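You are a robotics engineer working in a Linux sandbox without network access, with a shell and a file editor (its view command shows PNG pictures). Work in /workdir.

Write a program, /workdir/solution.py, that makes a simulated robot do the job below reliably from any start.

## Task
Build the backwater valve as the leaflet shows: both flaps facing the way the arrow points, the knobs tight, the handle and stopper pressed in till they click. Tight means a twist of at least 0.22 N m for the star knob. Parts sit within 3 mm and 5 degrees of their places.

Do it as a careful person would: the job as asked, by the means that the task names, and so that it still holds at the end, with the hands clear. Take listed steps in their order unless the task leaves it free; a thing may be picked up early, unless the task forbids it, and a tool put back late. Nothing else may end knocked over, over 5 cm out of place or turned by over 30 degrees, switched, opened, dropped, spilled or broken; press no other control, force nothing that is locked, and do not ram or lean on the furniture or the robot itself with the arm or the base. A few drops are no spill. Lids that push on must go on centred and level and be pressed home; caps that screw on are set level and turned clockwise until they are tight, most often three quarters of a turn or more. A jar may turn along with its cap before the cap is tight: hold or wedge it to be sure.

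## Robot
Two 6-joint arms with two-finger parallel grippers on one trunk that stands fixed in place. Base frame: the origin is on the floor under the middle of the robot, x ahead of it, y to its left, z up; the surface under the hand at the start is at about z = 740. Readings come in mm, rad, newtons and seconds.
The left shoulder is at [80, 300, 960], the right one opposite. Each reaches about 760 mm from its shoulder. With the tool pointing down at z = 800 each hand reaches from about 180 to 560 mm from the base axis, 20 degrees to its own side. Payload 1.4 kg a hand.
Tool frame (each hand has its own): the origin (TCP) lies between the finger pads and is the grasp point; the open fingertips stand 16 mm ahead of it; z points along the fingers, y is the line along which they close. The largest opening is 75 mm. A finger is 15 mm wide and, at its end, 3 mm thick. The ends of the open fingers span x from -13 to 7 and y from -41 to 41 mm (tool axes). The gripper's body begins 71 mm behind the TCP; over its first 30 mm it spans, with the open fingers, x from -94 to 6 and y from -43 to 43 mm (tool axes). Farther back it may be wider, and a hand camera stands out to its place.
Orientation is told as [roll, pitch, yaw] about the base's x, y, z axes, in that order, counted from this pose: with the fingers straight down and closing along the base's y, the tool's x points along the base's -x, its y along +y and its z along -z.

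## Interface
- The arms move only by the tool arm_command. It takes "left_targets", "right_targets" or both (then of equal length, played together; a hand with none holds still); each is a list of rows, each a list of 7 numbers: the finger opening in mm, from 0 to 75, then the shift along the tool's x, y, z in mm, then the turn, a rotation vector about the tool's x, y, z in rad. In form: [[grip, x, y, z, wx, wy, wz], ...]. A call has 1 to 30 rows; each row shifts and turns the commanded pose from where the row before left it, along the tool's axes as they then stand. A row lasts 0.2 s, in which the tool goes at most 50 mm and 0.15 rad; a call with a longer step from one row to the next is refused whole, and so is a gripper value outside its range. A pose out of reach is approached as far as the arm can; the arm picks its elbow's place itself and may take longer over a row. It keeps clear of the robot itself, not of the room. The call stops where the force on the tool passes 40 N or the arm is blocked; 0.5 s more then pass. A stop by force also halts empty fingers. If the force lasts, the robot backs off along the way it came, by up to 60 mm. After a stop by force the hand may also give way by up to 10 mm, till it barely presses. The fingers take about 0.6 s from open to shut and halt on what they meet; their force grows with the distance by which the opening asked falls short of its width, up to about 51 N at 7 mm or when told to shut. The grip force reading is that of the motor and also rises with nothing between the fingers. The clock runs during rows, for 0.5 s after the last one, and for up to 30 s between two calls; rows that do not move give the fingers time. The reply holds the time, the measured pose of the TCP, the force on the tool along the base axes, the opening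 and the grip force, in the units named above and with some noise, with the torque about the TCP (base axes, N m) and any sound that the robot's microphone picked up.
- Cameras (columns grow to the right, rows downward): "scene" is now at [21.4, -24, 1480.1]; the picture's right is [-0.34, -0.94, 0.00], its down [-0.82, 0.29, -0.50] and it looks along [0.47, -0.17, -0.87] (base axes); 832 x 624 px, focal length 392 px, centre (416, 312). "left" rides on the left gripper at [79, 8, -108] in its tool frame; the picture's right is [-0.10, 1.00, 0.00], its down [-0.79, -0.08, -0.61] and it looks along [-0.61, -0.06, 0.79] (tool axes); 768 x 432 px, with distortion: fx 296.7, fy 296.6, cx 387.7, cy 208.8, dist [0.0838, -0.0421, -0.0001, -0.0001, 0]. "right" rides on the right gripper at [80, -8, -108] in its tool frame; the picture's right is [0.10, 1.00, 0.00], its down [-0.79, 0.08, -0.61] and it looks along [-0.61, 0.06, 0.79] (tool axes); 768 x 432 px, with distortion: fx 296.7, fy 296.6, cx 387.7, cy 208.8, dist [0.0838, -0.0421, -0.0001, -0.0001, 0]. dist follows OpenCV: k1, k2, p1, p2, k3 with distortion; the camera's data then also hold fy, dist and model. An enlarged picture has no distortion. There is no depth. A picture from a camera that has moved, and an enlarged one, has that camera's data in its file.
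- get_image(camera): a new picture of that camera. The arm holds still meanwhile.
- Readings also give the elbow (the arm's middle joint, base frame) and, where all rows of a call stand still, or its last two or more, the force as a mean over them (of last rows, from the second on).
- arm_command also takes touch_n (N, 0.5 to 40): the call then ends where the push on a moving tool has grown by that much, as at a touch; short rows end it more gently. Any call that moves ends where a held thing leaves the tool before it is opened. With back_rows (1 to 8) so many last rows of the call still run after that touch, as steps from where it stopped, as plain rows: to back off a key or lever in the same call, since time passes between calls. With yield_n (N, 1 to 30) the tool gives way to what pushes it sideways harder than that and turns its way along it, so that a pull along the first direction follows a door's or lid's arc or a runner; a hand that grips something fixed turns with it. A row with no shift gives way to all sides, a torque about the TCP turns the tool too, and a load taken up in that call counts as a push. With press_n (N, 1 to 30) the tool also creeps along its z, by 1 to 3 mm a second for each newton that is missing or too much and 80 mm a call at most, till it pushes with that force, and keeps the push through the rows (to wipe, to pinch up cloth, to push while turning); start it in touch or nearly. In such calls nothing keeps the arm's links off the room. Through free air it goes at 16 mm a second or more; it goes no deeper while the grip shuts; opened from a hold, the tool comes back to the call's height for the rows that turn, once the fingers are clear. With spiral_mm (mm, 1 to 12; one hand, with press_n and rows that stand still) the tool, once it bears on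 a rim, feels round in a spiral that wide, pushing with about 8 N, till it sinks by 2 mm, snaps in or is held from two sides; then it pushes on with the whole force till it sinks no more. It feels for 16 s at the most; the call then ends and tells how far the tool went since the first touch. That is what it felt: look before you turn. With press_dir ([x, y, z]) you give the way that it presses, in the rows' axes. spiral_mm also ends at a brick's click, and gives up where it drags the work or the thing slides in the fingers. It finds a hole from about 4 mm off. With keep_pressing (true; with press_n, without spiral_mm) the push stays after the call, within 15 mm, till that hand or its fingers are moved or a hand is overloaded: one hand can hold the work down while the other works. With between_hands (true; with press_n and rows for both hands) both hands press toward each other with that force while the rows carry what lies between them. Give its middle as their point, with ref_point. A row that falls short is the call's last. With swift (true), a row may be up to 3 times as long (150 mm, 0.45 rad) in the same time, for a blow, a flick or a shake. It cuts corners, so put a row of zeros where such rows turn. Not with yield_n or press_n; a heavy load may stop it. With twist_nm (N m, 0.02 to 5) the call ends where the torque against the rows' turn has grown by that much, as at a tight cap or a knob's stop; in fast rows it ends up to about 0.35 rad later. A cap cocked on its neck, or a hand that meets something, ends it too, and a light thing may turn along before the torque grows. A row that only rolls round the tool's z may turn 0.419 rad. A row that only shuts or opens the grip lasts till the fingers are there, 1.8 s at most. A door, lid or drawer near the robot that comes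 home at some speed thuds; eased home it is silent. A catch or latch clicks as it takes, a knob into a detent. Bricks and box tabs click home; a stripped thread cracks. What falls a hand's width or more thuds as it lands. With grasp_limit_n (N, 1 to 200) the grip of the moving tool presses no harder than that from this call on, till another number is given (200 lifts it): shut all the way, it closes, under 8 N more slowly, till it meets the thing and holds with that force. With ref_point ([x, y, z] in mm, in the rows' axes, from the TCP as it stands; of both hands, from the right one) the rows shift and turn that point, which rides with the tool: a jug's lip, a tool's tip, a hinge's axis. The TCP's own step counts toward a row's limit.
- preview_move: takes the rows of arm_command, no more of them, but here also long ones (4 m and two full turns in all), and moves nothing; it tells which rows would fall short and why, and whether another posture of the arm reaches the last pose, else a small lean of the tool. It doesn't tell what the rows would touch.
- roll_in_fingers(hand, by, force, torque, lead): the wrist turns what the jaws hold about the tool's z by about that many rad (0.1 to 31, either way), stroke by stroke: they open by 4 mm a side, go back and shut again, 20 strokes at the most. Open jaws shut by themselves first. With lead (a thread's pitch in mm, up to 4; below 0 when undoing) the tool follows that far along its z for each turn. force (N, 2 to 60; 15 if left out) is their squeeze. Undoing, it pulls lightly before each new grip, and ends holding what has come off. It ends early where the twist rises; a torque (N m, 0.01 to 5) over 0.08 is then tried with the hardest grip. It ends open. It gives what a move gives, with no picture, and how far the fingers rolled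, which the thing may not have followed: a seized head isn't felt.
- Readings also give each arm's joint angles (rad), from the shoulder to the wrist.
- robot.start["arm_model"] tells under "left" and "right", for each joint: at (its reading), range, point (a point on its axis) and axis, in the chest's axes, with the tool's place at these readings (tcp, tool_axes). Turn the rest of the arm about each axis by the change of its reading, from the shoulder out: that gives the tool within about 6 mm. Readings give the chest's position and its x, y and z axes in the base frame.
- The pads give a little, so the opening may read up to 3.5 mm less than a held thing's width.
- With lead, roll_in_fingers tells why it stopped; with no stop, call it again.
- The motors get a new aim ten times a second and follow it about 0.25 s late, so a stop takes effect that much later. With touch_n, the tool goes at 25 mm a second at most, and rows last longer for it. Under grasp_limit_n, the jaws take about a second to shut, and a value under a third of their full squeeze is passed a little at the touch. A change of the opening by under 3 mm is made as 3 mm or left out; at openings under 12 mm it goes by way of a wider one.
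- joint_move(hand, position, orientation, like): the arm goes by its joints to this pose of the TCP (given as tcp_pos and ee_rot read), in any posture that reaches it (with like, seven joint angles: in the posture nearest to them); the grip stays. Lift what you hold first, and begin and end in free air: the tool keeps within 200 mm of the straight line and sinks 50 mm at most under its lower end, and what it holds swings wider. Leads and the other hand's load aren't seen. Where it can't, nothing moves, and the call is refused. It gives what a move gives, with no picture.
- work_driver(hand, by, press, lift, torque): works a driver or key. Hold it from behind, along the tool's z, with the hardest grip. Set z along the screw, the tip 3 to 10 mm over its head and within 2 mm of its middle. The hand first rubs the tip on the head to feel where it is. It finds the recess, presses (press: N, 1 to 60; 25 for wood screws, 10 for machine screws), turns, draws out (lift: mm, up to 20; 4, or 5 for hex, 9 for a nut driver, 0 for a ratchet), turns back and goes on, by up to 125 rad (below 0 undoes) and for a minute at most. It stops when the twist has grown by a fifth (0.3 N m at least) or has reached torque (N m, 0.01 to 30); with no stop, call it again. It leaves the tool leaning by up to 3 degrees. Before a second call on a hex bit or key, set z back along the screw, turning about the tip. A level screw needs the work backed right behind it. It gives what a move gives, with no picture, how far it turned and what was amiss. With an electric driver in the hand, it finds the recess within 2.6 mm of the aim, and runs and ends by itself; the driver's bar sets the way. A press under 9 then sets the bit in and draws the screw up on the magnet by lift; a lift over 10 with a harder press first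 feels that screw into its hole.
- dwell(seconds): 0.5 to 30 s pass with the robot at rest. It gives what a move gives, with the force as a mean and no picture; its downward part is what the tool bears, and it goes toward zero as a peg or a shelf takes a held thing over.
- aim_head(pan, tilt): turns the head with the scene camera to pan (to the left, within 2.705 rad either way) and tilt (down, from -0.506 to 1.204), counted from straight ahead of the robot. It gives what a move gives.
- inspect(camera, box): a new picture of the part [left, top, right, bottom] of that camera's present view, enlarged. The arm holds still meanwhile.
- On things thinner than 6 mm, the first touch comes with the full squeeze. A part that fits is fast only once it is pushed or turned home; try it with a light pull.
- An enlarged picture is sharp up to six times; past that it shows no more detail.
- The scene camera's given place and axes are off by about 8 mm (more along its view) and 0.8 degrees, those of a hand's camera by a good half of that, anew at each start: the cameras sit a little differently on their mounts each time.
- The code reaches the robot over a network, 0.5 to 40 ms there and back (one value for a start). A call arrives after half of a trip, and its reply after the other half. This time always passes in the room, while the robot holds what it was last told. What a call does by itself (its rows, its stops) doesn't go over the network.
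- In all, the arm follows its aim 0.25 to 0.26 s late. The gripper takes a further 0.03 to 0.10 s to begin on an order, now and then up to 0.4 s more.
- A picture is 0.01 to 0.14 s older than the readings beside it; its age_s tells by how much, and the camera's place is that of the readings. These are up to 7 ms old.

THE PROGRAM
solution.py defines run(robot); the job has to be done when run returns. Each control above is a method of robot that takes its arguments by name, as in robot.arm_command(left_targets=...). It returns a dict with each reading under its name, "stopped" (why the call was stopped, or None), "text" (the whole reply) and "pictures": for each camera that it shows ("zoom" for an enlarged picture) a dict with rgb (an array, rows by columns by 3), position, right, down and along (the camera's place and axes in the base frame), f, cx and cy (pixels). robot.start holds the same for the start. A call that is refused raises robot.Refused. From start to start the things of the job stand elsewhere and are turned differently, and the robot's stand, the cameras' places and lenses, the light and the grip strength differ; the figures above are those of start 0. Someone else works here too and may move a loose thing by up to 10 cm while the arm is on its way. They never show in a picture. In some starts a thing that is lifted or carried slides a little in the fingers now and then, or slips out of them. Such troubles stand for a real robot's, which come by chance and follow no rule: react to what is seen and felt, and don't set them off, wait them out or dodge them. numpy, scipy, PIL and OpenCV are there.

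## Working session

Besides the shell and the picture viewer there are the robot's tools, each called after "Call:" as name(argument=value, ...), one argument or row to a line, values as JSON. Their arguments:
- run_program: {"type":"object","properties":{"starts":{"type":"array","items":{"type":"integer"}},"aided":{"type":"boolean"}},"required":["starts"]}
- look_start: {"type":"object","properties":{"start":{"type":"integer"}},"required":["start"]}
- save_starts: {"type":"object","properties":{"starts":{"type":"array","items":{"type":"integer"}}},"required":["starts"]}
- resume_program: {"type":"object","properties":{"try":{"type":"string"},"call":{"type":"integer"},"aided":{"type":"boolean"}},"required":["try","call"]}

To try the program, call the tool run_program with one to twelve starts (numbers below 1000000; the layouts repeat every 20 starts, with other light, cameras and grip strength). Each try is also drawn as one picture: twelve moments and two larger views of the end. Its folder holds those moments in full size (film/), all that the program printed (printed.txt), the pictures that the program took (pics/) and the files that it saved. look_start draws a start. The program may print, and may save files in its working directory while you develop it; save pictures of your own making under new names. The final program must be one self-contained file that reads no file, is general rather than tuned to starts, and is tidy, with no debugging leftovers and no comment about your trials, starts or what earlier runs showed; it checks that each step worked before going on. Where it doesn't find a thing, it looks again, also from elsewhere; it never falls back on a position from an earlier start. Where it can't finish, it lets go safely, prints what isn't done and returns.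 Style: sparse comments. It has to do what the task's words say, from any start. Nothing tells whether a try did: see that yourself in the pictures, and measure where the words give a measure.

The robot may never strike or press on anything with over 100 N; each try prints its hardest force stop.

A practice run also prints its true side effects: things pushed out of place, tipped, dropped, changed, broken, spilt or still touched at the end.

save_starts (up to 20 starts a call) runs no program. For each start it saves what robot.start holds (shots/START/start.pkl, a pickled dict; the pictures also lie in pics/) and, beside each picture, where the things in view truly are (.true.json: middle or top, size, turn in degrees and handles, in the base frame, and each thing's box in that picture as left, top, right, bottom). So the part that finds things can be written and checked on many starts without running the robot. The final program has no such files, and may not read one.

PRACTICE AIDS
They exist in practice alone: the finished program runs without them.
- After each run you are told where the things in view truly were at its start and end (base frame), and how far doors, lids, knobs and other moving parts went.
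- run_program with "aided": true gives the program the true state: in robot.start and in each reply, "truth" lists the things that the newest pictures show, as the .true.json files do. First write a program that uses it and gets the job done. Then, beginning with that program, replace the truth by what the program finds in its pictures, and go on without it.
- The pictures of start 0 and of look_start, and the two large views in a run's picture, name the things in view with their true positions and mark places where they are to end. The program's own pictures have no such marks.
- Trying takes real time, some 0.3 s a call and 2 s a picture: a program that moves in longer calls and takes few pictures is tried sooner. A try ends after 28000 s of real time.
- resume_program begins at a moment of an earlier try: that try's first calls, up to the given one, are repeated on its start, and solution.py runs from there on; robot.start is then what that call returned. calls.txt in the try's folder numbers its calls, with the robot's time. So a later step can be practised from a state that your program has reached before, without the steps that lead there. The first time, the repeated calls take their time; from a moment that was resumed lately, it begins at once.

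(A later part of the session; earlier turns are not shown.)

```bash
cd /workdir; cat src/arm.py
```

```text
# ---------------------------------------------------------------- arms and cameras

HANDS = ("left", "right")
STAND = Shape().box(-300, 158, -430, 430, 0, 925, False).box(-120, 90, -90, 90, 900, 1560, False)
SHELF = Shape().box(-60, 153, -403, 403, 890, 915, False)
# Expected sizes of an arm's errors: joint offsets, sag, play, and where it stands from the work.
ERROR_SIZES = np.r_[[0.03] * 5, 0.06, 1e-6, 0.001, 0.002, 0.004, 0.006, 0.006, 1e-6, 0.004, 0.004, 0.004, 0.004, 0.015,
                    15, 15, 1.5, 0.003, 0.003, 0.015]
SHARPEST = 4.0  # pixels per mm worth having
LEVERS = vec(600, 600, 450, 300, 230, 170)
SPRINGS = vec(250, 250, 250, 15, 15, 15) * 1000  # N mm per rad
BACK_OFF = 60.0


class Trouble(Exception):
    """A step that did not work."""


class Thing:
    def __init__(self, name, shape, T):
        self.name, self.shape, self.T = name, shape, T
        self.view, self.home, self.missed = None, None, []

    def corners(self):
        return apply(self.T, np.concatenate(self.shape.corners))

    def middle(self):
        return apply(self.T, sum(self.shape.bounds) / 2)


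class Camera:
    def __init__(self, cell, name):
        self.cell, self.name = cell, name
        self.wide = cell.robot.start["pictures"][name]

    def sight(self, T=None):
        """An empty view from where the camera is, or from T."""
        view = copy.copy(self.blank)
        view.T, view.blocks = self.pose() if T is None else T, self.cell.blocks(self.name)
        return view

    def blank(self):
        return View(self.wide)

    def look(self, points=None, margin=0.0):
        """A new picture: the whole, or the part that holds the points and a margin (mm) round them."""
        box = None if points is None else self.box(np.atleast_2d(points), margin)
        if box is None:
            picture = self.cell.call("get_image", camera=self.name)["pictures"][self.name]
        else:
            picture = self.cell.call("inspect", camera=self.name, box=box)["pictures"]["zoom"]
        view = View(picture, self.pose())
        view.blocks = self.cell.blocks(self.name)
        return view

    def box(self, points, margin):
        view = self.sight()
        depth = apply(inv(view.T), points)[:, 2:]
        if depth.min() < 30:
            return None
        uv, pad = view.project(points), margin * view.f / depth
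        low, high = np.clip((uv - pad).min(0), 0, view.size), np.clip((uv + pad).max(0), 0, view.size)
        share = max(((high - low) / view.size).max(), 1 / 6, view.f / depth.mean() / SHARPEST)
        if share > 0.85:
            return None
        size = np.round(view.size * share)
        corner = np.round(np.clip((low + high - size) / 2, 0, view.size - size))
        return [int(v) for v in (*corner, *(corner + size))]


class Head(Camera):
    def __init__(self, cell):
        super().__init__(cell, "scene")
        self.given, self.fix = camera_pose(self.wide), np.eye(4)
        self.home = self.angles = tuple(cell.robot.start["head pan, tilt"])

    def pose(self):
        return self.given @ self.fix

    def turn(self, pan, tilt):
        if (pan, tilt) != self.angles:
            self.cell.call("aim_head", pan=float(pan), tilt=float(tilt))
            self.angles = (pan, tilt)
            self.given = camera_pose(self.cell.call("get_image", camera="scene")["pictures"]["scene"])


class Arm(Camera):
    """Poses are true ones, unless they are called read or aim: those are as the motors tell them."""

    def __init__(self, cell, hand):
        super().__init__(cell, hand)
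        self.kin = Kinematics(cell.robot.start, hand)
        self.take(cell.robot.start)
        self.aim, self.grip = self.read, OPEN
        self.errors, self.sightings = np.zeros(len(ERROR_SIZES)), []
        self.mount = self.mount_prior = inv(self.read) @ camera_pose(self.wide)
        self.mount_sizes = vec(4, 4, 4, 0.007, 0.007, 0.007)
        self.held, self.hold, self.grasp, self.taken, self.local = None, None, np.eye(4), np.eye(4), np.eye(4)
        self.sure, self.askew = None, False
        self.rest = self.folded(1.2)

    def folded(self, outward, forward=0.0):
        """A posture that keeps the hand high over all that may stand on the bench."""
        return vec(-outward * self.kin.sign, forward - 0.3, 1.7 - forward, 1.2, 0, 0)

    def take(self, reply):
        h = self.name
        if h + "_tcp_pos" in reply:
            self.read = pose(reply[h + "_tcp_pos"], Rotation.from_euler("xyz", reply[h + "_ee_rot"]).as_matrix() @ DOWN_POSE)
            self.q = self.kin.solve(self.read)[0]
            self.opening = float(reply[h + "_opening"])
            self.force, self.torque = vec(*reply[h + "_contact_force"]), vec(*reply[h + "_ft_torque"])

    # ---- what the joints' errors do

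    def bend(self, q, e):
        load = self.kin.load(q)
        return e[:6] + e[6:12] * load + e[12:18] * np.tanh(load / 0.1)

    def footing(self, e):
        """Where the arm stands, with the correction that holds near its present posture."""
        return self.local @ twisted(np.eye(4), e[18:24], self.kin.base)

    def place(self, q=None, errors=None):
        q, e = self.q if q is None else q, self.errors if errors is None else errors
        return self.footing(e) @ self.kin.forward(q + self.bend(q, e))

    def pose(self):
        return self.place() @ self.mount

    def joints_for(self, T):
        """The motors' angles for a tool pose, and their margin from the limits."""
        true, margin = self.kin.solve(inv(self.footing(self.errors)) @ T)
        if margin < -0.4:
            return true, margin
        q = true - self.bend(true - self.errors[:6], self.errors)
        return q, min(self.kin.margin(q), margin + 0.05 if true[2] > FORE_BEND else margin)

    def margins(self, T):
        """The same margin, roughly, for many poses."""
        q, margin = self.kin.solve(inv(self.footing(self.errors)) @ T)
        motors = self.kin.margin(q - self.bend(vec(0, 0.7, 1.1, 0.6, 0, 0), self.errors))
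        return np.where(q[..., 2] > FORE_BEND, np.minimum(motors, margin + 0.05), margin)

    def aim_for(self, T, force=None, at=None):
        """With a force: the aim at which the springy joints push so at a point, while the tool is held at T."""
        q = self.joints_for(T)[0]
        if force is not None:
            q = q + self.kin.levers(q, apply(inv(T), at)) @ force / SPRINGS
        return self.kin.forward(np.clip(q, self.kin.low + 0.005, self.kin.high - 0.005))

    def learn(self, T, fit):
        """Takes in how a thing known to be at T was seen from here; the fit turns about the tool."""
        slop = np.diag(vec(0.7, 0.7, 0.7, 0.002, 0.002, 0.002) ** 2)
        weight = np.linalg.cholesky(np.linalg.inv(2 * fit.spread() + slop)).T
        self.sightings.append((self.q, T @ inv(fit.T) @ self.pose(), weight))
        sizes = np.r_[ERROR_SIZES, self.mount_sizes]

        def misfit(x):
            out, mount = [x / sizes], twisted(self.mount_prior, x[-6:], TIPS)
            for q, camera, weight in self.sightings:
                tool = self.place(q, x)
                r = weight @ twist_between(camera, tool @ mount, tool[:3, 3])
                out.append(r / (1 + r @ r / 25) ** 0.25)
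            return np.concatenate(out)

        x, steps = np.r_[self.errors, twist_between(self.mount_prior, self.mount, TIPS)], np.diag(sizes / 100)
        for _ in range(3):
            r = misfit(x)
            x = x - steps @ np.linalg.lstsq(np.array([misfit(x + d) - r for d in steps]).T, r, rcond=None)[0]
        self.errors, self.mount = x[:-6], twisted(self.mount_prior, x[-6:], TIPS)

    # ---- room

    def shape(self, opening=None, camera=True):
        opening = self.opening if opening is None else opening
        return hand_shape(self.name if camera else None, 2 * round(opening / 2))

    def links(self, q):
        """The shoulder, the elbow, the forearm's two ends, the wrist, and the motor that stands out there."""
        q = q + self.errors[:6]
        shoulder, elbow, pitch, wrist = self.kin.chain(q)[0] + self.errors[18:21]
        inward = [(rz(q[0]) @ ry(q[1:k].sum()))[:, 0] for k in (3, 4)]
        return np.array([shoulder, elbow, elbow - 60 * inward[0], pitch, wrist, wrist - 58 * inward[1]])

    def bodies(self, q=None, opening=None):
        q = self.q if q is None else q
        return [(self.shape(opening), self.place(q)), (link_shape(self.links(q)), np.eye(4))]

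    def blocks(self, q):
        hand, links = self.bodies(q)
        return {self.name: (*hand, 2.5 if self.sightings else 12.0), self.name + " arm": (*links, 5.0)}

    def room(self, q, obstacles, opening=None, load=None):
        """How far the arm, its hand and a load (points in tool axes) stay from the obstacles and the table."""
        hand, balls = self.shape(opening).cloud, link_balls(self.links(q))
        points = np.r_[apply(self.place(q), hand if load is None else np.r_[hand, load]), balls[:, :3]]
        radius = np.r_[np.zeros(len(points) - len(balls)), balls[:, 3]]
        return min([(points[:, 2] - radius).min() - TABLE] +
                   [shape.clearance(apply(inv(T), points), radius) for shape, T in obstacles])

    def room_at(self, T, obstacles, opening=None, load=None):
        q, margin = self.joints_for(T)
        return self.room(q, obstacles, opening, load) if margin > -0.015 else -100.0

    def way_out(self, T, obstacles, opening=None):
        """The direction in which the open hand is best drawn back from this pose, and the room it has there."""
        ways = [unit(up * UP - T[:3, 2]) for up in (1, 0, 9)]
        ways += [unit(way + 0.45 * rz(a)[:, 0]) for way in ways[::2] for a in np.arange(8) * math.pi / 4]
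        best = (ways[0], -math.inf)
        for way in ways:
            room = math.inf
            for by, more in ((BACK_OFF, -4), (30, 0), (12, 1), (21, 0), (5, 2), (42, 0)):
                room = min(room, self.room_at(shifted(T, by * way), obstacles, opening) + more) if room > best[1] else room
            best = max(best, (way, room), key=lambda option: option[1])
            if best[1] > 4.5:
                break
        return best

    def route(self, goal, want, slope):
        """Corners of a path in joint angles whose room grows by slope from both ends to want."""
        obstacles, rng = self.cell.obstacles(self), self.cell.rng
        load = apply(self.grasp, self.held.shape.cloud) if self.held else None
        ends = [(q, self.room(q, obstacles, None, load) - 1.5) for q in (self.q, goal)]

        def length(a, b):
            return np.linalg.norm((b - a) * LEVERS, axis=-1)

        def advance(a, b):
            """How far, as a share, the way from a to b is free."""
            done, good, total = 0.0, 0.0, length(a, b) + 1e-6
            while good < 1:
                q = a + (b - a) * min(1.0, done / total)
                spare = self.room(q, obstacles, None, load) - min(want, *(r + slope * length(q, e) for e, r in ends))
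                if spare < 0:
                    break
                good, done = min(1.0, done / total), done + spare + 10
            return good

        def shortened(path):
            for _ in range(25 * (len(path) > 2)):
                i, j = sorted(rng.choice(len(path) - 1, 2, replace=False))
                a, b = (path[k] + (path[k + 1] - path[k]) * rng.choice([s, rng.random()]) for k, s in ((i, 0), (j, 1)))
                new = path[:i + 1] + [a, b] + path[j + 1:]
                new = [q for q, after in zip(new, new[1:]) if length(q, after) > 1e-6] + [goal]
                if sum(map(length, new, new[1:])) + 60 * len(new) < sum(map(length, path, path[1:])) + 60 * len(path) and advance(a, b) == 1:
                    path = new
                if len(path) < 3:
                    break
            return path

        if advance(self.q, goal) == 1:
            return [self.q, goal]
        trees = ([[self.q]], [[goal]])
        for k in range(800):
            tree, other = trees[k % 2], trees[1 - k % 2]
            branch = tree[int(rng.random() ** 0.7 * len(tree))]
            step = (rng.normal(size=6) + vec(0, -0.6, 0, 0, 0, 0)) * rng.uniform(0.08, 0.4)
            step = np.clip(branch[-1] + step, self.kin.low + 0.06, self.kin.high - 0.06) - branch[-1]
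            share = advance(branch[-1], branch[-1] + step)
            if share > 0.3:
                tree.append(branch + [branch[-1] + step * share])
                meet = min(other, key=lambda b: length(b[-1], tree[-1][-1]))
                if advance(tree[-1][-1], meet[-1]) == 1:
                    path = tree[-1] + meet[::-1]
                    return shortened(path[::-1] if k % 2 else path)

    # ---- moving

    def send(self, aims, grips=None, **options):
        """Returns why the move was cut short, if it was."""
        rows, last = [], self.aim
        for aim, grip in zip(aims, grips or [self.grip] * len(aims)):
            d, a = gap(last, aim)
            n = int(max(d / 48, a / 0.147)) + 1
            rows, last = rows + [(grip, blend(last, aim, k / n)) for k in range(1, n + 1)], aim
        for batch in batches(rows, 30):
            grips, part = zip(*batch)
            steps = [inv(a) @ b for a, b in zip((self.aim, *part), part)]
            targets = [[float(v) for v in (grip, *D[:3, 3], *rotvec(D))] for grip, D in zip(grips, steps)]
            reply = self.cell.call("arm_command", **{self.name + "_targets": targets}, **options)
            self.aim = self.read if reply["stopped"] or "out of reach" in reply["text"] else part[-1]
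            if reply["stopped"]:
                return reply["stopped"]

    def travel(self, goal, want=25.0):
        """To a tool pose or to joint angles, round what is in the way."""
        self.local, self.sure = np.eye(4), None
        if goal.ndim == 2:
            goal, margin = self.joints_for(goal)
            if margin < -0.03:
                raise Trouble(f"out of the {self.name} arm's reach")
        path = self.route(goal, want, 0.2) or self.route(goal, want / 2, 0.05)
        if not path:
            raise Trouble(f"no clear way for the {self.name} arm")
        self.aim, aims = self.read, []
        stride, swing = (28, 0.085) if self.held else (44, 0.13)
        for a, b in zip(path, path[1:]):
            n = 1
            while True:
                poses = [self.kin.forward(a + (b - a) * s * s * (3 - 2 * s)) for s in np.linspace(0, 1, n + 1)]
                over = max(max(d / stride, t / swing) for d, t in map(gap, poses, poses[1:]))
                if over <= 1:
                    break
                n = max(n + 1, int(n * over))
            aims += poses[1:]
        stop = self.send(aims + aims[-1:])
        if stop:
            raise Trouble(f"the {self.name} arm was stopped on its way: {stop}")

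    def glide(self, T, speed=80.0, **options):
        """In a straight line, at this speed (mm/s)."""
        start, goal = self.aim, self.aim_for(T)
        (d, a), way = gap(start, goal), goal[:3, 3] - start[:3, 3]
        n = math.ceil(max(d / (0.2 * speed), a / min(0.12, 0.0012 * speed), 0.5))
        stop = self.send([blend(start, goal, k / n) for k in range(1, n + 1)] + [goal], **options)
        if stop and "on the row's line" in stop:
            self.aim = blend(start, goal, np.clip((self.read - start)[:3, 3] @ way / (d * d + 1e-6), 0, 1))
        return stop

    def settle(self, T, within, points=(TIPS, (0, 0, -30)), tries=4, most=25.0):
        """Takes out what the soft joints leave of a move, as it shows at these points (tool axes); returns what is left."""
        goal = self.aim_for(T)
        for k in range(tries + 1):
            off = np.linalg.norm((apply(self.read, points) - apply(goal, points)) * (1, 1, 0.5), axis=1).max()
            if off < within or off > most or k == tries or np.linalg.norm(self.force) > 12:
                self.aim = blend(goal, self.read, 0.5)
                return off
            self.aim = blend(goal, self.read, 0.7 if k else 1.0)
            if self.send([goal, goal]):
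                return math.inf

    def fingers(self, opening):
        self.grip = float(np.clip(opening, 0, OPEN))
        self.send([self.aim] * 2)

    def retire(self):
        if np.abs(self.q - self.rest).max() > 0.1:
            self.travel(self.rest)


class Cell:
    """The robot and what is known of the things round it."""

    def __init__(self, robot):
        self.robot, self.things, self.heard, self.rng = robot, {}, "", np.random.default_rng(0)
        self.arms = [Arm(self, hand) for hand in HANDS]
        self.head = Head(self)

    def call(self, tool, **arguments):
        try:
            reply = getattr(self.robot, tool)(**arguments)
        except self.robot.Refused as why:
            raise Trouble(f"the robot refused a call: {why}")
        self.heard += " ".join(line for line in reply["text"].splitlines() if "heard" in line)
        for arm in self.arms:
            arm.take(reply)
        for arm in self.arms:
            if arm.held and arm.opening < arm.hold.width - 4.5:
                lost, arm.held = self.things.pop(arm.held.name), None
                raise Trouble(f"the {lost.name} slipped out of the fingers")
            if arm.held:
                arm.held.T = arm.place() @ arm.grasp
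        return reply

    def other(self, arm):
        return self.arms[arm is self.arms[0]]

    def obstacles(self, arm=None, without=()):
        """With an arm: what it has to keep clear of now. Without: what stands on the bench."""
        skip = [*without, *([arm.held] if arm else [a.held for a in self.arms])]
        found = [(STAND, np.eye(4))] + [(t.shape, t.T) for t in self.things.values() if t not in skip]
        return found + (self.other(arm).bodies() if arm else [])

    def blocks(self, camera):
        found = {"shelf": (SHELF, np.eye(4), 5.0), **{t.name: (t.shape, t.T, 0.5) for t in self.things.values()}}
        for arm in self.arms:
            found.update({arm.name: (arm.shape(camera=False), arm.place(), 1.5)} if arm.name == camera else arm.blocks(arm.q))
        return found
```

```bash
cd /workdir; cat src/act.py
```

```text
# ---------------------------------------------------------------- handling things

ARM_SLOP, GRASP_SLOP = stiffness((2, 2, 2, 0.006, 0.006, 0.006)), vec(2.5, 0.6, 2.5, 0.012, 0.06, 0.012)
ALONG_PADS = vec(1, 0, 1, 0, 1, 0)
HEAD_SURE = stiffness((0.3, 0.3, 0.3, 0.001, 0.001, 0.001))
RUB = 2.5  # N
ON_BENCH, IN_HAND = (8, 8, 2.5, 0.01, 0.01, 0.1), (5, 5, 5, 0.02, 0.02, 0.02)


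def in_series(*infos):
    """The information that is left when the errors of several measurements add up."""
    return np.linalg.inv(sum(np.linalg.inv(info + stiffness((100, 100, 100, 1, 1, 1))) for info in infos))


def sideways_doubt(info, points, centre):
    """How far (mm, one sigma) these points may be off sideways."""
    J = np.array([np.r_[axis, np.cross(p - centre, axis)] for p in points for axis in np.eye(3)[:2]])
    return math.sqrt(((J @ np.linalg.inv(info)) * J).sum(1).max())


def grasp_slop(arm, scale=1.0):
    spread, axis = np.linalg.inv(stiffness(GRASP_SLOP * (1 + (scale - 1) * ALONG_PADS), arm.place()[:3, :3])), arm.held.T[:3, 2]
    spread[3:, 3:] += kind_of(arm.held.shape).spin ** 2 * np.outer(axis, axis)
    return np.linalg.inv(spread)


def between_pads(arm, grasp):
    """The nearest grasp that lies flat between the pads."""
    ideal = inv(arm.hold.T)
    return twisted(ideal, twist_between(ideal, grasp, TIPS) * ALONG_PADS, TIPS)


def edge_on(thing, view):
    return thing.shape is GATE and abs(unit(thing.middle() - view.T[:3, 3]) @ thing.T[:3, 0]) < 0.25


class Hands(Bench):
    def __init__(self, robot):
        super().__init__(robot)
        self.valve, self.built = BODY, ["body"]

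    def holder(self, thing):
        return next((arm for arm in self.arms if arm.held is thing), None)

    # ---- measuring

    def spot(self, arm, thing, loose):
        """Fits a thing that this hand does not hold in its view; returns its pose if it is there."""
        view = arm.look(thing.corners(), 14).without(thing.name)
        fit = find_edges(thing.shape, thing.T, [view], loose)
        if fit.support > 0.4 and coloured(SORTS[thing.name], fit.T, view, 0.3):
            return fit.T

    def regard(self, arm, view=None):
        """Finds how the held thing sits in the fingers; returns how sure that is."""
        thing, tool = arm.held, arm.place()
        if edge_on(thing, arm.sight()):
            return grasp_slop(arm)
        view = (view or arm.look(thing.corners(), 15)).without(thing.name)
        fits = [find_edges(thing.shape, tool @ arm.taken, [view], grasp_slop(arm, scale), apply(tool, TIPS)) for scale in (1, 3)]
        slid = fits[1].support > max(fits[0].support + 0.08, 0.5) and fits[1].count > max(60, 0.9 * fits[0].count * (fits[0].support > 0.5))
        fit = fits[slid]
        seen, arm.askew = fit.support > 0.4 and fit.count > 30, fit.support < 0.4 and fit.count > 60
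        if arm.askew:
            raise Trouble(f"the {thing.name} does not sit right in the fingers")
        if seen:
            thing.T, arm.grasp = fit.T, inv(tool) @ fit.T
            arm.taken = between_pads(arm, arm.grasp) if slid else arm.taken
        return fit.info * seen + grasp_slop(arm)

    def set_by_valve(self, arm, view, centre):
        """Corrects an arm, and its view, by how the valve shows; returns how sure that is."""
        prior = ARM_SLOP if arm.sure is None else arm.sure
        fit = find_edges(self.valve, self.body.T, [view.without(*self.built)], prior, centre)
        if fit.support < 0.45:
            return prior
        change = self.body.T @ inv(fit.T)
        view.T, arm.local = change @ view.T, change @ arm.local
        return fit.info + ARM_SLOP

    def gauge(self, arm, lead, watcher):
        """Finds where the held thing truly is against the valve; lead is its points that matter."""
        thing, centre = arm.held, apply(arm.place(), TIPS)
        points = apply(thing.T, lead)
        focus = np.r_[thing.corners(), points - 20 * UP]
        view = arm.look(focus, 45)
        in_hand, at_valve = self.regard(arm, view), self.set_by_valve(arm, view, centre)
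        found = T = arm.place() @ arm.grasp
        info, unseen = in_series(in_hand, at_valve), edge_on(thing, arm.sight())
        for camera in filter(None, (watcher, self.head)):
            gain = in_series(camera.sight().without(thing.name).information(thing.shape, T, centre), HEAD_SURE)
            gain = gain * (not edge_on(thing, camera.sight()))
            if camera is watcher or sideways_doubt(info + gain, points, centre) < sideways_doubt(info, points, centre) - 0.06:
                view, sure = camera.look(focus, 50), HEAD_SURE
                if camera is watcher:
                    sure = watcher.sure = self.set_by_valve(watcher, view, centre)
                view = view.without(thing.name)
                fit = find_edges(thing.shape, found, [view], in_series(info, sure) / 2, centre, spacing=4)
                if camera is watcher and unseen:
                    slid = find_edges(thing.shape, found, [view], in_series(info, sure, grasp_slop(arm, 3)), centre, spacing=4)
                    fit = slid if slid.support > fit.support + 0.08 else fit
                    if fit.support < 0.42:
                        self.check_swing(arm, watcher)
                if fit.support > 0.4:
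                    found, info = fit.T, info + in_series(fit.info, sure)
        slid_by = np.linalg.solve(in_hand, in_series(in_hand, at_valve) @ twist_between(T, found, centre))
        arm.grasp = inv(arm.place()) @ twisted(T, slid_by, centre)
        arm.taken = between_pads(arm, arm.grasp)
        arm.grasp = arm.taken if unseen else arm.grasp
        thing.T, arm.local = found, found @ inv(arm.place() @ arm.grasp) @ arm.local

    def check_swing(self, arm, watcher):
        """Looks whether the held thing has swung round between the pads."""
        thing, tool, centre = arm.held, arm.place(), apply(arm.place(), TIPS)
        view = watcher.look(centre, 190).without(thing.name)
        starts = [turned(tool @ arm.grasp, rot(a * tool[:3, 1]), centre) for a in angles(-75, 75, 15)]
        fits = [find_edges(thing.shape, T, [view], in_series(grasp_slop(arm, 2), ARM_SLOP), centre, spacing=4) for T in starts]
        fit = max(fits, key=lambda fit: fit.support * (fit.count > 60))
        if fit.support > 0.5 and gap(fit.T, thing.T)[1] > 0.15:
            arm.grasp = arm.taken = between_pads(arm, inv(tool) @ fit.T)
            raise Trouble(f"the {thing.name} has swung in the fingers")

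    def post_watcher(self, arm, poses, lead):
        """Sends the free hand to where its camera best adds to this one's view of the held thing."""
        watcher, thing, centre = self.other(arm), arm.held, apply(arm.place(), TIPS)

        def information(view, known=0):
            return in_series(view.without(thing.name).information(thing.shape, thing.T, centre) * (not edge_on(thing, view)) + known,
                             view.without(*self.built).information(self.valve, self.body.T, centre) + ARM_SLOP)

        def doubt(q):
            return sideways_doubt(known + information(watcher.sight(watcher.place(q) @ watcher.mount)), thing.corners(), centre)

        known = information(arm.sight(), grasp_slop(arm))
        obstacles = self.obstacles(watcher) + [b for P in poses for b in arm.bodies(arm.joints_for(P @ inv(arm.grasp))[0], OPEN)]
        for q in sorted(self.near_views(watcher, apply(poses[1], lead).mean(0), 180, 0.1, obstacles, 45, 40), key=doubt)[:3]:
            with contextlib.suppress(Trouble):
                watcher.travel(q, 40)
                return watcher

    # ---- taking and laying

    def reach_to(self, arm, T, speed):
        start = arm.place()
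        if arm.glide(T, speed, touch_n=14) or arm.settle(T, 1.2) > 6:
            arm.aim = arm.read
            arm.glide(start)
            raise Trouble(f"the {arm.name} hand met something")

    def clasp(self, arm, thing, grip):
        arm.fingers(0)
        if not -4.5 < arm.opening - grip.width < 3:
            arm.fingers(grip.opening)
            raise Trouble(f"the {thing.name} was not gripped")
        arm.held, arm.hold, arm.askew, thing.view = thing, grip._replace(width=arm.opening + 0.5), False, None
        arm.grasp = arm.taken = between_pads(arm, inv(arm.place()) @ thing.T)

    def unhand(self, arm, spare=None):
        thing, arm.held = arm.held, None
        arm.fingers(arm.hold.width + (spare or kind_of(thing.shape).spare))

    def draw_back(self, arm):
        arm.aim = arm.read
        arm.glide(shifted(arm.place(), 50 * arm.way_out(arm.place(), self.obstacles())[0]))

    def grab(self, thing, arm, grip):
        """Closes the hand on a thing where it is; tells whether it was still near enough to the plan for that."""
        planned = thing.T
        thing.missed.append((arm, grip))
        self.other(arm).retire()
        arm.fingers(grip.opening)
        way, _ = arm.way_out(planned @ grip.T, self.obstacles(), grip.opening)
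        arm.travel(shifted(planned @ grip.T, BACK_OFF * way))
        for by in (25, 0):
            T = self.spot(arm, thing, ON_BENCH)
            if T is None:
                del self.things[thing.name]
                raise Trouble(f"the {thing.name} is not where it was")
            thing.T = T
            moved = gap(planned @ grip.T, T @ grip.T)[0] > 12
            if moved or arm.joints_for(T @ grip.T)[1] < 0:
                thing.missed *= not moved
                return False
            self.reach_to(arm, shifted(T @ grip.T, by * way), 60 if by else 25)
        self.clasp(arm, thing, grip)
        thing.missed.clear()
        return True

    def take(self, thing, arm, grip):
        if self.grab(thing, arm, grip):
            thing.home = thing.T if thing.home is None else thing.home
            way, _ = arm.way_out(arm.place(), self.obstacles())
            T = shifted(arm.place(), lift_off(arm, thing, arm.place(), way, self.obstacles())[0])
            if arm.glide(T, 50):
                raise Trouble(f"the {thing.name} does not come free")
            arm.settle(T, 4, tries=2)
            self.regard(arm)

    def lay(self, arm, P):
        thing = arm.held
        arm.travel(shifted(P, kind_of(thing.shape).lift * UP) @ inv(arm.grasp))
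        self.regard(arm)
        arm.glide(shifted(P, 8 * UP) @ inv(arm.grasp), 40, touch_n=14)
        arm.glide(shifted(P, -3 * UP) @ inv(arm.grasp), 12, touch_n=6)
        self.unhand(arm)
        thing.T = P
        self.draw_back(arm)
        T = self.spot(arm, thing, ON_BENCH)
        if T is None:
            del self.things[thing.name]
            raise Trouble(f"the {thing.name} did not stay where it was laid")
        thing.T = T

    def set_down(self, arm):
        """Lets go of the held thing on any free spot of the bench, where it has to be found anew."""
        (bench, half), obstacles, load = self.top, self.obstacles(arm), apply(arm.grasp, arm.held.shape.cloud)
        for u in self.rng.uniform(-1, 1, (3000, 4)):
            T = pose(apply(bench, (*(u[:2] * half), 0)), tool_axes(math.pi * u[2], 0.6 + 0.6 * u[3]))
            T = shifted(T, (TABLE + 30 - apply(T, load)[:, 2].min()) * UP)
            if self.margin(apply(T, load)).min() > 120 and arm.room_at(T, obstacles, None, load) > 29:
                arm.travel(T)
                arm.glide(shifted(T, -34 * UP), 15, touch_n=6)
                name = arm.held.name
                self.unhand(arm, 25)
                self.draw_back(arm)
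                del self.things[name]
                return

    def hand_over(self, giver, P, taker, grip):
        thing = giver.held
        taker.retire()
        giver.travel(P @ inv(giver.grasp))
        self.regard(giver)
        taker.fingers(grip.opening)
        taker.travel(backed(thing.T @ grip.T, 60, 0))
        try:
            for by in (25, 0):
                T = self.spot(taker, thing, IN_HAND)
                if T is None:
                    raise Trouble(f"the {taker.name} hand's camera does not make out the {thing.name}")
                taker.local = thing.T @ inv(T) @ taker.local
                self.reach_to(taker, backed(thing.T @ grip.T, by, 0), 60 if by else 25)
            self.clasp(taker, thing, grip)
        except Trouble:
            taker.glide(backed(taker.place(), 45, 0), 50)
            raise
        self.unhand(giver, 20)
        giver.glide(backed(giver.place(), 60, 0))
        giver.retire()
        self.regard(taker)

    def bring(self, thing, goals):
        """Gets the thing into a hold from which it can reach a goal; returns the arm and that goal's poses."""
        for _ in range(10):
            (what, *step), arm = Planner(self, thing, goals).solve()[0], self.holder(thing)
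            if what == "put":
                return arm, step[0]
            if what == "take":
                self.take(thing, *step)
            elif what == "lay":
                self.lay(arm, *step)
            else:
                self.hand_over(arm, *step)
        raise Trouble(f"no good hold on the {thing.name}")

    # ---- putting in

    def line_up(self, arm, P, lead, watcher):
        for _ in range(3):
            arm.glide(P @ inv(arm.grasp), 40)
            arm.settle(P @ inv(arm.grasp), 1.0, apply(arm.grasp, lead), 3)
            before = apply(arm.held.T, lead)
            self.gauge(arm, lead, watcher)
            if np.abs(apply(arm.held.T, lead) - before)[:, :2].max() < 0.7:
                break
        arm.settle(P @ inv(arm.grasp), 0.6, apply(arm.grasp, lead), 8)

    def work_in(self, arm, P, force):
        """Bears on the held thing where it has come to rest, and rubs it round in a spiral so that it can slip in."""
        P = shifted(P, (arm.held.T - P)[2, 3] * UP)
        ways = [rz(k * math.pi / 4)[:, 0] * share for k, share in enumerate(np.r_[0, np.linspace(0, 1, 17), [1] * 6, 0.5, 0])]
        aims = [arm.aim_for(shifted(P, way) @ inv(arm.grasp), force * (0.9 * way - UP), P[:3, 3]) for way in ways]
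        arm.send(aims + aims[-1:])

    def lower(self, arm, end, short):
        """Takes the held thing down to the end in growing steps, working it past what it catches on."""
        step, stuck, worked = 6.0, 0, 0
        for _ in range(25):
            high = (arm.held.T - end)[2, 3]
            to = max(high - step, 0)
            arm.glide(shifted(end, to * UP) @ inv(arm.grasp), 20, touch_n=14)
            step, high = 1.6 * step, (arm.held.T - end)[2, 3]
            if high - to > 3.2 and high > short:
                if stuck == 3 or worked == 4:
                    break
                self.work_in(arm, end, RUB * (1 + stuck))
                step, stuck, worked = 6.0, (stuck + 1) * (high - (arm.held.T - end)[2, 3] < 2.5 + stuck), worked + 1
            elif to == 0 or high - to > 3.2:
                return True
        return False

    def put(self, thing, goals, lead, short):
        """Lowers the thing from a goal's first pose by way of the second to within short of the third, and holds on."""
        arm, poses = self.bring(thing, goals)
        self.other(arm).retire()
        arm.travel(poses[0] @ inv(arm.grasp))
        watcher = self.post_watcher(arm, poses, lead)
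        self.gauge(arm, lead, watcher)
        for _ in range(4):
            self.line_up(arm, poses[1], lead, watcher)
            if self.lower(arm, poses[2], short):
                self.gauge(arm, lead, watcher)
                off = apply(thing.T, lead) - apply(poses[2], lead)
                if np.linalg.norm(off[:, :2].mean(0)) < 5.5 and off[:, 2].max() < short + 2:
                    return arm, poses
            arm.glide(shifted(poses[1], 3 * UP) @ inv(arm.grasp), 30, touch_n=20)
        raise Trouble(f"the {thing.name} does not go in")

    def leave(self, arm):
        """Takes an open hand off the work, and both arms out of the way."""
        self.draw_back(arm)
        self.other(arm).retire()
        arm.retire()

    def clear_off(self, arm):
        """After a mishap: frees the hand from whatever it is close to, and parks the arm."""
        arm.aim = arm.read
        if not arm.held and arm.grip == 0:
            arm.fingers(arm.opening + 14)
        for _ in range(5):
            load = apply(arm.grasp, arm.held.shape.cloud) if arm.held else None
            if arm.room(arm.q, self.obstacles(arm), None, load) > 20:
                break
            arm.glide(shifted(arm.place(), 30 * UP) if arm.held else backed(arm.place(), 25, 0.5), 40)
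        if arm.held and arm.askew:
            self.set_down(arm)
        arm.retire()
```

```bash
cd /workdir; cat src/job.py
```

```text
# ---------------------------------------------------------------- the job

HOLES = np.array([(x, y, 0) for x, y in STUDS])
SHAFT, GATE_FOOT = np.array([(0, 0, 0), (0, 0, 12.0)]), np.array([(0, -62, 0), (0, 62, 0), (0, 0, 40.0)])
LID_LEVEL, KNOB_LEVEL, THREAD_START, PITCH = 3.0, 11.0, 18.0, 1.25
SQUARE = rad(3.3)
SNUG, TIGHT = 0.25, 0.36
STROKES = ((0.0, FIFTH), (0.7, FIFTH / 2))
# How a part may lie off its seat: along x, y and z (mm), and about them (rad).
GATE_PLAY, COVER_PLAY = vec(0.7, 0.7, 6, 0.02, 0.02, 0.01), vec(1.5, 1.5, 6, 0.02, 0.02, 0.01)
HANDLE_PLAY, ROUND_PLAY = vec(1.5, 1.5, 6, 0.007, 0.007, 0.05), vec(1.5, 1.5, 6, 0.007, 0.007, 0.3)
SLIDES_AT = rad(15)
PUSHES = (4, 10, 16, 22, 28, 34, 42)


def strokes(P, turn):
    return [P @ pose(R=rz(-a)) for a in np.linspace(0, turn, 9)]


def leaned(T, by, axis):
    """A tool pose on a knob with its foot at axis, leaning so much more."""
    return turned(T, rot(-by * T[:3, 1]), axis + 19 * UP)


class Job(Hands):
    def __init__(self, robot):
        super().__init__(robot)
        self.done, self.clicked = [], set()

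    def at(self, x, y, z, turn=0.0):
        return self.body.T @ pose((x, y, z), rz(turn))

    def loose(self):
        return [name for name in SORTS if name in self.things and name not in self.done and not self.holder(self.things[name])]

    def near(self, thing, seat, high, wide=3.5):
        """Whether a thing that no hand holds is at its seat, or up to so far over it."""
        off = thing.T[:3, 3] - seat[:3, 3]
        return not self.holder(thing) and math.hypot(*off[:2]) < wide and -4 < off[2] < high and tilt_of(thing.T) < 0.15

    def valve_views(self, points):
        """Close views of these points on the valve: from the head, then from the hands."""
        yield self.head.look(points, 25)
        for arm in sorted(self.arms, key=lambda arm: math.dist(arm.kin.base, points[0])):
            for q in [] if arm.held else self.near_views(arm, points.mean(0), 200, 0.6, self.obstacles(arm), 55, 2)[:1]:
                arm.travel(q, 50)
                view = arm.look(np.r_[points, self.at(0, 0, 0)[None, :3, 3]], 70)
                self.set_by_valve(arm, view, points.mean(0))
                arm.retire()
                yield view

    def examine(self, name, seat, play):
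        """Looks for a part on or near its seat, and tells whether it sits right."""
        sort, is_round = SORTS[name], play is ROUND_PLAY
        corners, thing = np.concatenate(sort.shape.corners), self.things.pop(name, None) or Thing(name, sort.shape, seat)
        for view in (view.without(name) for view in self.valve_views(apply(seat, corners))):
            fit = find_edges(sort.shape, seat, [view], play, keep=5, spacing=3)
            if fit.support > 0.5 and coloured(sort, fit.T, view, 0.4):
                thing.T, self.things[name] = fit.T, thing
                right = pose(seat[:3, 3], rz(yaw_of(fit.T if is_round else seat)))
                off = thing.corners() - apply(right, corners)
                level = -5 < off[:, 2].min() and off[:, 2].max() < 2.6
                if level and np.linalg.norm(off[:, :2], axis=1).max() < 3 and gap(fit.T, right)[1] < SQUARE:
                    if not is_round:
                        thing.T = fit_edges(sort.shape, fit.T, [view], play * (1, 1, 0.02, 0.05, 0.05, 1), 3, prior=right, spacing=3).T
                    return True
        return False

    def look_on_lid(self, name):
        rise, sort = FLANGE + KNOB_LEVEL - TABLE, SORTS[name]
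        sort = sort._replace(level=TABLE + rise + 5, rests=[(shifted(T, rise * UP), period) for T, period in sort.rests])
        for view in self.valve_views(self.things["lid"].corners()):
            for fit in self.guesses(sort, view):
                over_lid = (np.abs(apply(inv(self.body.T), fit.centre)[:2]) < (112, 92)).all()
                if over_lid and fit.support > sort.support and coloured(sort, fit.T, view, 0.5):
                    self.things[name] = Thing(name, sort.shape, fit.T)
                    return

    def locate(self, name, seat=None, play=None):
        """Brings what is known of the bench up to date, and returns the part."""
        self.park()
        self.forget_views()
        self.scan(self.head, [other for other in self.loose() if self.things[other].T[2, 3] < TABLE + 80])
        self.search(NEEDED)
        if name not in self.things and seat is not None:
            self.examine(name, seat, play)
        if name not in self.things and "lid" in self.done:
            self.look_on_lid(name)
        if name not in self.things:
            raise Trouble(f"the {name} was not found")
        return self.things[name]

    def check(self, name, seat, play):
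        if not self.examine(name, seat, play):
            raise Trouble(f"the {name} does not sit in its place")

    def model_valve(self):
        self.valve = Shape()
        for thing in map(self.things.get, self.built):
            self.valve.add(thing.shape, inv(self.body.T) @ thing.T)

    # ---- parts that no hand can get at

    def within_reach(self, thing, shift=0.0, most=3.5):
        """Whether the thing, shifted so, can be taken when the lid is on."""
        trial = Thing(thing.name, thing.shape, shifted(thing.T, shift))
        planner = Planner(self, trial, [])
        planner.obstacles = self.obstacles(without=[thing]) + [(LID, self.at(0, 0, LID_LEVEL))]
        return planner.first_cost() < most

    def free_along(self, points, way, obstacles, room):
        moved = np.concatenate([points + share * way for share in np.linspace(0, 1, int(np.linalg.norm(way) / 15) + 2)])
        return all(shape.clearance(apply(inv(T), moved), within=room + 1) > room for shape, T in obstacles)

    def pushes(self, thing):
        """Straight shifts over the free bench towards where the thing can well be taken, each with how far off it still ends."""
        obstacles, points, found = self.obstacles(without=[thing]), thing.corners(), []
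        grid = vec(*itertools.product(range(-260, 261, 20), range(-260, 261, 20), [0]))
        grid = grid[(np.linalg.norm(grid, axis=1) < 262) & (self.margin(thing.middle() + grid) > 80)]
        good = [shift for shift in grid if self.free_along(points + shift, 0 * shift, obstacles, 10) and self.within_reach(thing, shift, 1.0)]

        def off(shift):
            """A way back towards the robot counts threefold, as it is the hard one."""
            ways = np.array(good) - shift
            return np.sort(np.linalg.norm(ways, axis=1) - 2 * np.minimum(ways @ unit(thing.middle() * (1, 1, 0)), 0))[:7].mean()

        for way in (rz(a)[:, 0] for a in angles(0, 350, 10) if good):
            free = [far for far in range(40, 261, 20) if self.free_along(points, (far + 10) * way, obstacles, 12)]
            best = min(free, key=lambda far: off(far * way), default=0)
            found += [(off(far * way), far * way) for far in (best, 0.6 * best) if off(far * way) < off(0 * way) - 20]
        return sorted(found, key=lambda push: push[0])[:14]

    def sweeps(self, thing, gasket):
        """Goals that take the gasket, upright, down behind the thing, along and up again; past the fifth, poses only ask for room."""
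        obstacles, foot = self.obstacles(without=[thing, gasket]), thing.middle() * (1, 1, 0) + (TABLE + 6) * UP
        for (off, push), slant in itertools.product(self.pushes(thing), angles(-35, 35, 5)):
            drift = slant - np.clip(slant, -SLIDES_AT, SLIDES_AT)
            way, facing, lift = rz(-drift) @ unit(push), rz(math.atan2(push[1], push[0]) + slant - drift), 50 * UP
            end = way * (55 + (push @ facing[:, 0] - 20) / math.cos(slant))
            for rise, aside in itertools.product(angles(60, 110, 10), range(-70, 71, 10)):
                edge = pose(foot - 55 * way, facing @ ry(-rise)) @ pose((110, aside, 0))
                points, back = apply(edge, GASKET.cloud), end - 20 * way
                wide = max(abs(apply(inv(edge), P)[1]) for P in (foot - 25 * way, foot + push - end))
                legs = [(points, end, obstacles), (points, lift, obstacles + [(thing.shape, thing.T)]), (points + back, lift, obstacles)]
                if wide < 68 and all(self.free_along(*leg, 7) for leg in legs):
                    for P in (edge @ pose(R=rx(flip)) @ pose(-1.5 * UP) for flip in (0, math.pi)):
                        shifts = [lift, 0, end, back, back + lift, *(np.linspace(0 * end, end, 9) - 5 * UP)]
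                        yield off / 15 + (slant / rad(25)) ** 2 + (wide / 70) ** 2, [shifted(P, shift) for shift in shifts]

    def fetch(self, name):
        """Pushes a part to where a hand can take it, with the gasket, which has the length for that."""
        thing, gasket = self.things[name], self.locate("gasket")
        goals = list(self.sweeps(thing, gasket))
        if not goals:
            raise Trouble(f"no way found to get at the {name}")
        arm, poses = self.bring(gasket, goals)
        self.other(arm).retire()
        arm.travel(poses[0] @ inv(arm.grasp))
        view = arm.look()
        self.regard(arm, view)
        self.set_by_valve(arm, view, apply(arm.place(), TIPS))
        self.things.pop(name, None)
        for P in poses[:5]:
            if arm.glide(P @ inv(arm.grasp), 35):
                raise Trouble(f"the {arm.name} arm was stopped behind the {name}")
        self.regard(arm)
        self.locate(name)

    def fetch_all(self):
        for _ in range(5):
            far = [name for name in self.loose() if name in (*KNOBS, "handle", "stopper") and not self.within_reach(self.things[name])]
            try:
                for name in far:
                    self.fetch(name)
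            except Trouble as why:
                print(why)
                self.recover()
                self.locate("gasket")

    # ---- parts that are set in

    def set_in(self, name, seat, goals, lead, short, play):
        thing = self.locate(name, seat, play)
        if not self.near(thing, seat, 2.5):
            arm, poses = self.put(thing, goals, lead, short)
            seat = shifted(poses[-1], (seat[2, 3] - poses[-1][2, 3]) * UP)
            self.unhand(arm)
            self.leave(arm)
        self.check(name, seat, play)

    def fit_gate(self, name, x):
        goals = [((end - FLOOR) / 40, [self.at(x, 0, z) for z in (22, 8, end)]) for end in np.arange(FLOOR, -85, 10.5)]
        self.set_in(name, self.at(x, 0, FLOOR), goals, GATE_FOOT, 25, GATE_PLAY)

    def fit_cover(self, name, level, release, turns):
        if name == "gasket":
            self.fetch_all()
        goals = [(0, [self.at(0, 0, z, a) for z in (42, STUD_TOP + 5, release)]) for a in turns]
        self.set_in(name, self.at(0, 0, level), goals, HOLES, 4, COVER_PLAY)
        self.built.append(name)
        self.model_valve()

    # ---- knobs

    def hold_in_place(self, thing, goals):
        """Grips a part on the valve so that the hand can take it through a goal's poses; returns the arm and those."""
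        for _ in range(3):
            (_, arm, grip), (_, poses) = Planner(self, thing, goals).solve(direct=True)
            if self.grab(thing, arm, grip):
                return arm, poses
        raise Trouble(f"no hold on the {thing.name}")

    def start_thread(self, arm, first, axis):
        """Turns the held knob a little under a light push, and pulls lightly to feel that the thread has it; returns the turn."""
        arm.send([arm.aim_for(turned(first, rz(-a), axis), -RUB * UP, axis) for a in np.linspace(0, 0.4, 6)], twist_nm=SNUG)
        turn = -rotvec(arm.place() @ inv(first))[2]
        T = turned(first, rz(-turn), axis)
        arm.glide(shifted(T, 9 * UP), 30)
        if (arm.place() - T)[2, 3] > 5.8:
            raise Trouble(f"the {arm.held.name} has not caught the thread")
        arm.glide(T, 30)
        arm.held = None
        return turn

    def fit_strokes(self, arm, T, axis, stroke):
        """How far behind this pose the strokes best begin, and with what change of lean, for reach and for room."""
        obstacles, opening = self.obstacles(arm), arm.hold.width + kind_of(KNOB).spare

        def cost(back, lean):
            margin = min(arm.joints_for(turned(leaned(T, lean, axis), rz(back - a), axis))[1] for a in (0, stroke))
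            poses = [turned(leaned(T, lean + 0.035, axis), rz(back - a), axis) for a in np.linspace(0, stroke, 9)]
            room = min(arm.room_at(P, obstacles, opening) for P in poses)
            return max(0.25 - margin, 0) + 0.03 * np.clip(4 - room, 0, 10) + 0.1 * abs(back) + 0.2 * abs(lean)

        return min(itertools.product(np.arange(-0.3, min(stroke - 0.42, 0.4), 0.06), (0, -0.05, -0.1, -0.15)), key=lambda x: cost(*x))

    def screw(self, arm, stud, stroke):
        """Turns the held knob down stroke by stroke until it is tight, and opens the hand."""
        knob, width, across = arm.held, arm.hold.width, inv(arm.grasp)[:3, 1]
        height = min(knob.T[2, 3] - FLANGE, THREAD_START)
        T = self.at(*stud, height, yaw_of(inv(self.body.T) @ knob.T)) @ inv(arm.grasp)
        askew = (math.atan2(across[1], across[0]) + 0.1) % (FIFTH / 2) - 0.1
        axis, sunk, firm = self.at(*stud, height)[:3, 3], 0.0, 0
        back, lean = self.fit_strokes(arm, shifted(T, (KNOB_LEVEL - height) * UP), self.at(*stud, KNOB_LEVEL)[:3, 3], stroke)
        first, done = turned(T, rz(back), axis), back + self.start_thread(arm, T, axis)

        def arc(start, end, step):
            T = shifted(first, -min(sunk, height - KNOB_LEVEL) * UP)
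            return [turned(T, rz(-a), axis) for a in np.linspace(start, end, int(abs(end - start) / step) + 2)[1:]]

        for _ in range(round(20 * math.pi / stroke)):
            aims = [arm.aim_for(T) for T in arc(done, stroke, 0.05 if firm else 0.14)]
            stop = arm.send(aims + aims[-1:], twist_nm=TIGHT if firm else SNUG)
            reached = -rotvec(arm.place() @ inv(first))[2]
            sunk += PITCH * (reached - done) / (2 * math.pi)
            knob.T = self.at(*stud, max(height - sunk, KNOB_LEVEL), yaw_of(inv(self.body.T) @ arm.place() @ arm.grasp))
            if stop and "torque" not in stop:
                raise Trouble(f"the {arm.name} arm was stopped at the {knob.name}: {stop}")
            arm.fingers(width + kind_of(KNOB).spare)
            if stop and firm:
                if arm.send([arm.aim_for(T) for T in arc(reached, min(reached + 0.2, stroke + 0.08), 0.05)], twist_nm=TIGHT):
                    raise Trouble(f"the {arm.name} hand itself is blocked at the {knob.name}")
                return
            done, firm = (reached, 2) if stop else (askew, max(firm - 1, 0))
            if not stop:
                first = leaned(first, lean, axis)
                poses = arc(stroke, done, 0.14)
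                arm.send([arm.aim_for(T) for T in poses + poses[-1:]])
                arm.settle(poses[-1], 2.0, tries=1)
                arm.grasp, askew, lean = inv(poses[-1]) @ knob.T, 0.0, 0.0
            arm.fingers(0)
            if abs(arm.opening - width) > 4:
                del self.things[knob.name]
                raise Trouble(f"the {knob.name} is no longer on its stud")
        raise Trouble(f"the {knob.name} does not get tight")

    def fit_knob(self, name, stud):
        seat = self.at(*stud, KNOB_LEVEL)
        knob = self.locate(name, shifted(seat, 4 * UP), ROUND_PLAY)
        if self.near(knob, seat, 9, 6):
            arm, poses = self.hold_in_place(knob, [(cost, strokes(knob.T, stroke)) for cost, stroke in STROKES])
        else:
            goals = [(cost, [self.at(*stud, z, a) for z in (40, STUD_TOP + 4, THREAD_START)] + strokes(self.at(*stud, KNOB_LEVEL, a), stroke))
                     for a in angles(0, 348, 12) for cost, stroke in STROKES]
            arm, poses = self.put(knob, goals, SHAFT, 6)
            self.work_in(arm, poses[2], RUB)
        self.screw(arm, stud, gap(poses[-9], poses[-1])[1])
        self.leave(arm)
        self.check(name, pose(seat[:3, 3], knob.T[:3, :3]), ROUND_PLAY)

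    # ---- parts that click in

    def heard_click(self):
        return any(sound in self.heard for sound in ("click", "snap"))

    def pressing_pose(self, thing, top):
        """An arm and a pose for pressing on a point with shut fingers, with little load on the soft wrist."""
        options, obstacles = [], self.obstacles(without=[thing])
        for arm, yaw, lean in itertools.product(self.arms, angles(0, 345, 15), angles(-5, 55, 5)):
            R = tool_axes(yaw, lean)
            tip = min((vec(x, 0, 15.5) for x in (-4, 4)), key=lambda tip: R[2] @ tip)
            T = pose(top - R @ tip, R)
            (q, margin), above = arm.joints_for(T), arm.joints_for(shifted(T, 45 * UP))[1]
            if min(margin, above) > 0.08:
                options.append((np.linalg.norm(arm.kin.levers(q, tip)[3:, 2]) / 60 + strain(margin), arm, T))
        for _, arm, T in sorted(options, key=lambda option: option[0]):
            if arm.room_at(shifted(T, -3 * UP), obstacles, 0) > 5:
                return arm, T
        raise Trouble(f"no way found to press on the {thing.name}")

    def press(self, thing, seat):
        """Pushes the part down with shut fingers, harder each time, until it clicks."""
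        top = apply(seat, thing.shape.bounds[1] * UP)
        arm, T = self.pressing_pose(thing, top)
        high = max((thing.T - seat)[2, 3], 5) + 6
        self.other(arm).retire()
        arm.fingers(0)
        arm.travel(shifted(T, max(high + 12, 45) * UP))
        self.set_by_valve(arm, arm.look(thing.corners(), 90), top)
        arm.glide(shifted(T, high * UP), 40)
        arm.settle(shifted(T, high * UP), 1.0)
        arm.glide(T, 20, touch_n=12)
        for force in PUSHES:
            aim = arm.aim_for(T, -force * UP, top)
            if self.heard_click() or arm.send([blend(arm.aim, aim, share) for share in (0.25, 0.5, 0.75, 1, 1)]):
                break
        arm.glide(T, 60)
        arm.glide(shifted(T, 45 * UP), 60)
        arm.retire()

    def fit_plug(self, name, x, depth, turns, play):
        boss = self.things["lid"].T @ pose((x, 0, BOSS_TOP))
        seat = shifted(boss, -depth * UP)
        thing, self.heard = self.locate(name, seat, play), ""
        if not self.near(thing, seat, depth - 3, 6):
            self.clicked.discard(name)
            goals = [(0, [boss @ pose((0, 0, z), rz(a)) for z in (20, 4, 2 - depth)]) for a in turns]
            arm, _ = self.put(thing, goals, SHAFT, 0.4 * depth)
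            self.unhand(arm)
            self.draw_back(arm)
        elif play is HANDLE_PLAY and abs(wrap(yaw_of(thing.T) - yaw_of(seat), math.pi)) > 0.7 * SQUARE:
            right = turned(thing.T, rz(wrap(yaw_of(seat) - yaw_of(thing.T), math.pi)), thing.T[:3, 3])
            arm, _ = self.hold_in_place(thing, [(0, [thing.T, right])])
            self.regard(arm)
            arm.glide(turned(arm.place(), rz(yaw_of(right) - yaw_of(thing.T)), thing.T[:3, 3]), 30)
            self.unhand(arm)
            self.draw_back(arm)
        if not self.heard_click() and not (name in self.clicked and self.near(thing, seat, 2.5, 6)):
            self.press(thing, seat)
        if self.heard_click():
            self.clicked.add(name)
        self.park()
        self.check(name, seat, play)
        if name not in self.clicked:
            raise Trouble(f"the {name} did not click")

    # ---- the whole

    def steps(self):
        yield from ((name, self.fit_gate, x) for name, x in zip(GATES, SLOTS))
        yield "gasket", self.fit_cover, 0.0, 8.5, (0, math.pi)
        yield "lid", self.fit_cover, LID_LEVEL, LID_LEVEL, (0,)
        yield from ((name, self.fit_knob, stud) for name, stud in zip(KNOBS, STUDS))
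        yield "handle", self.fit_plug, LOCK, 31.0, (0, math.pi), HANDLE_PLAY
        yield "stopper", self.fit_plug, TEST, 11.5, angles(0, 345, 15), ROUND_PLAY

    def recover(self):
        for arm in sorted(self.arms, key=lambda arm: bool(arm.held)) * 2:
            with contextlib.suppress(Trouble):
                self.clear_off(arm)

    def persist(self, step, *arguments, tries=6):
        for left in reversed(range(tries)):
            try:
                return step(*arguments)
            except Trouble as why:
                if not left:
                    raise
                print(f"{why}; trying again")
                self.recover()

    def number_knobs(self):
        """The knob farthest behind the body goes on first, while no other is in the arm's way."""
        for name, knob in zip(KNOBS, sorted(map(self.things.get, KNOBS), key=lambda knob: -(inv(self.body.T) @ knob.T)[1, 3])):
            knob.name, self.things[name] = name, knob

    def build(self):
        self.persist(self.survey, tries=2)
        self.number_knobs()
        for name, step, *arguments in self.steps():
            if name not in self.done:
                self.persist(step, name, *arguments)
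                self.done.append(name)

    def give_up(self):
        """Puts back what a hand holds, or failing that sets it down, and parks the arms."""
        self.recover()
        for thing in [arm.held for arm in self.arms if arm.held]:
            with contextlib.suppress(Trouble):
                self.lay(self.bring(thing, [(0, [shifted(thing.home, kind_of(thing.shape).lift * UP), thing.home])])[0], thing.home)
        for arm in self.arms:
            if arm.held:
                with contextlib.suppress(Trouble):
                    self.set_down(arm)
        self.recover()


def run(robot):
    job = Job(robot)
    try:
        job.build()
        print("The valve is built.")
    except Trouble as why:
        print(f"Stopped: {why}. Not done: {', '.join(name for name, *_ in job.steps() if name not in job.done)}.")
        job.give_up()
```

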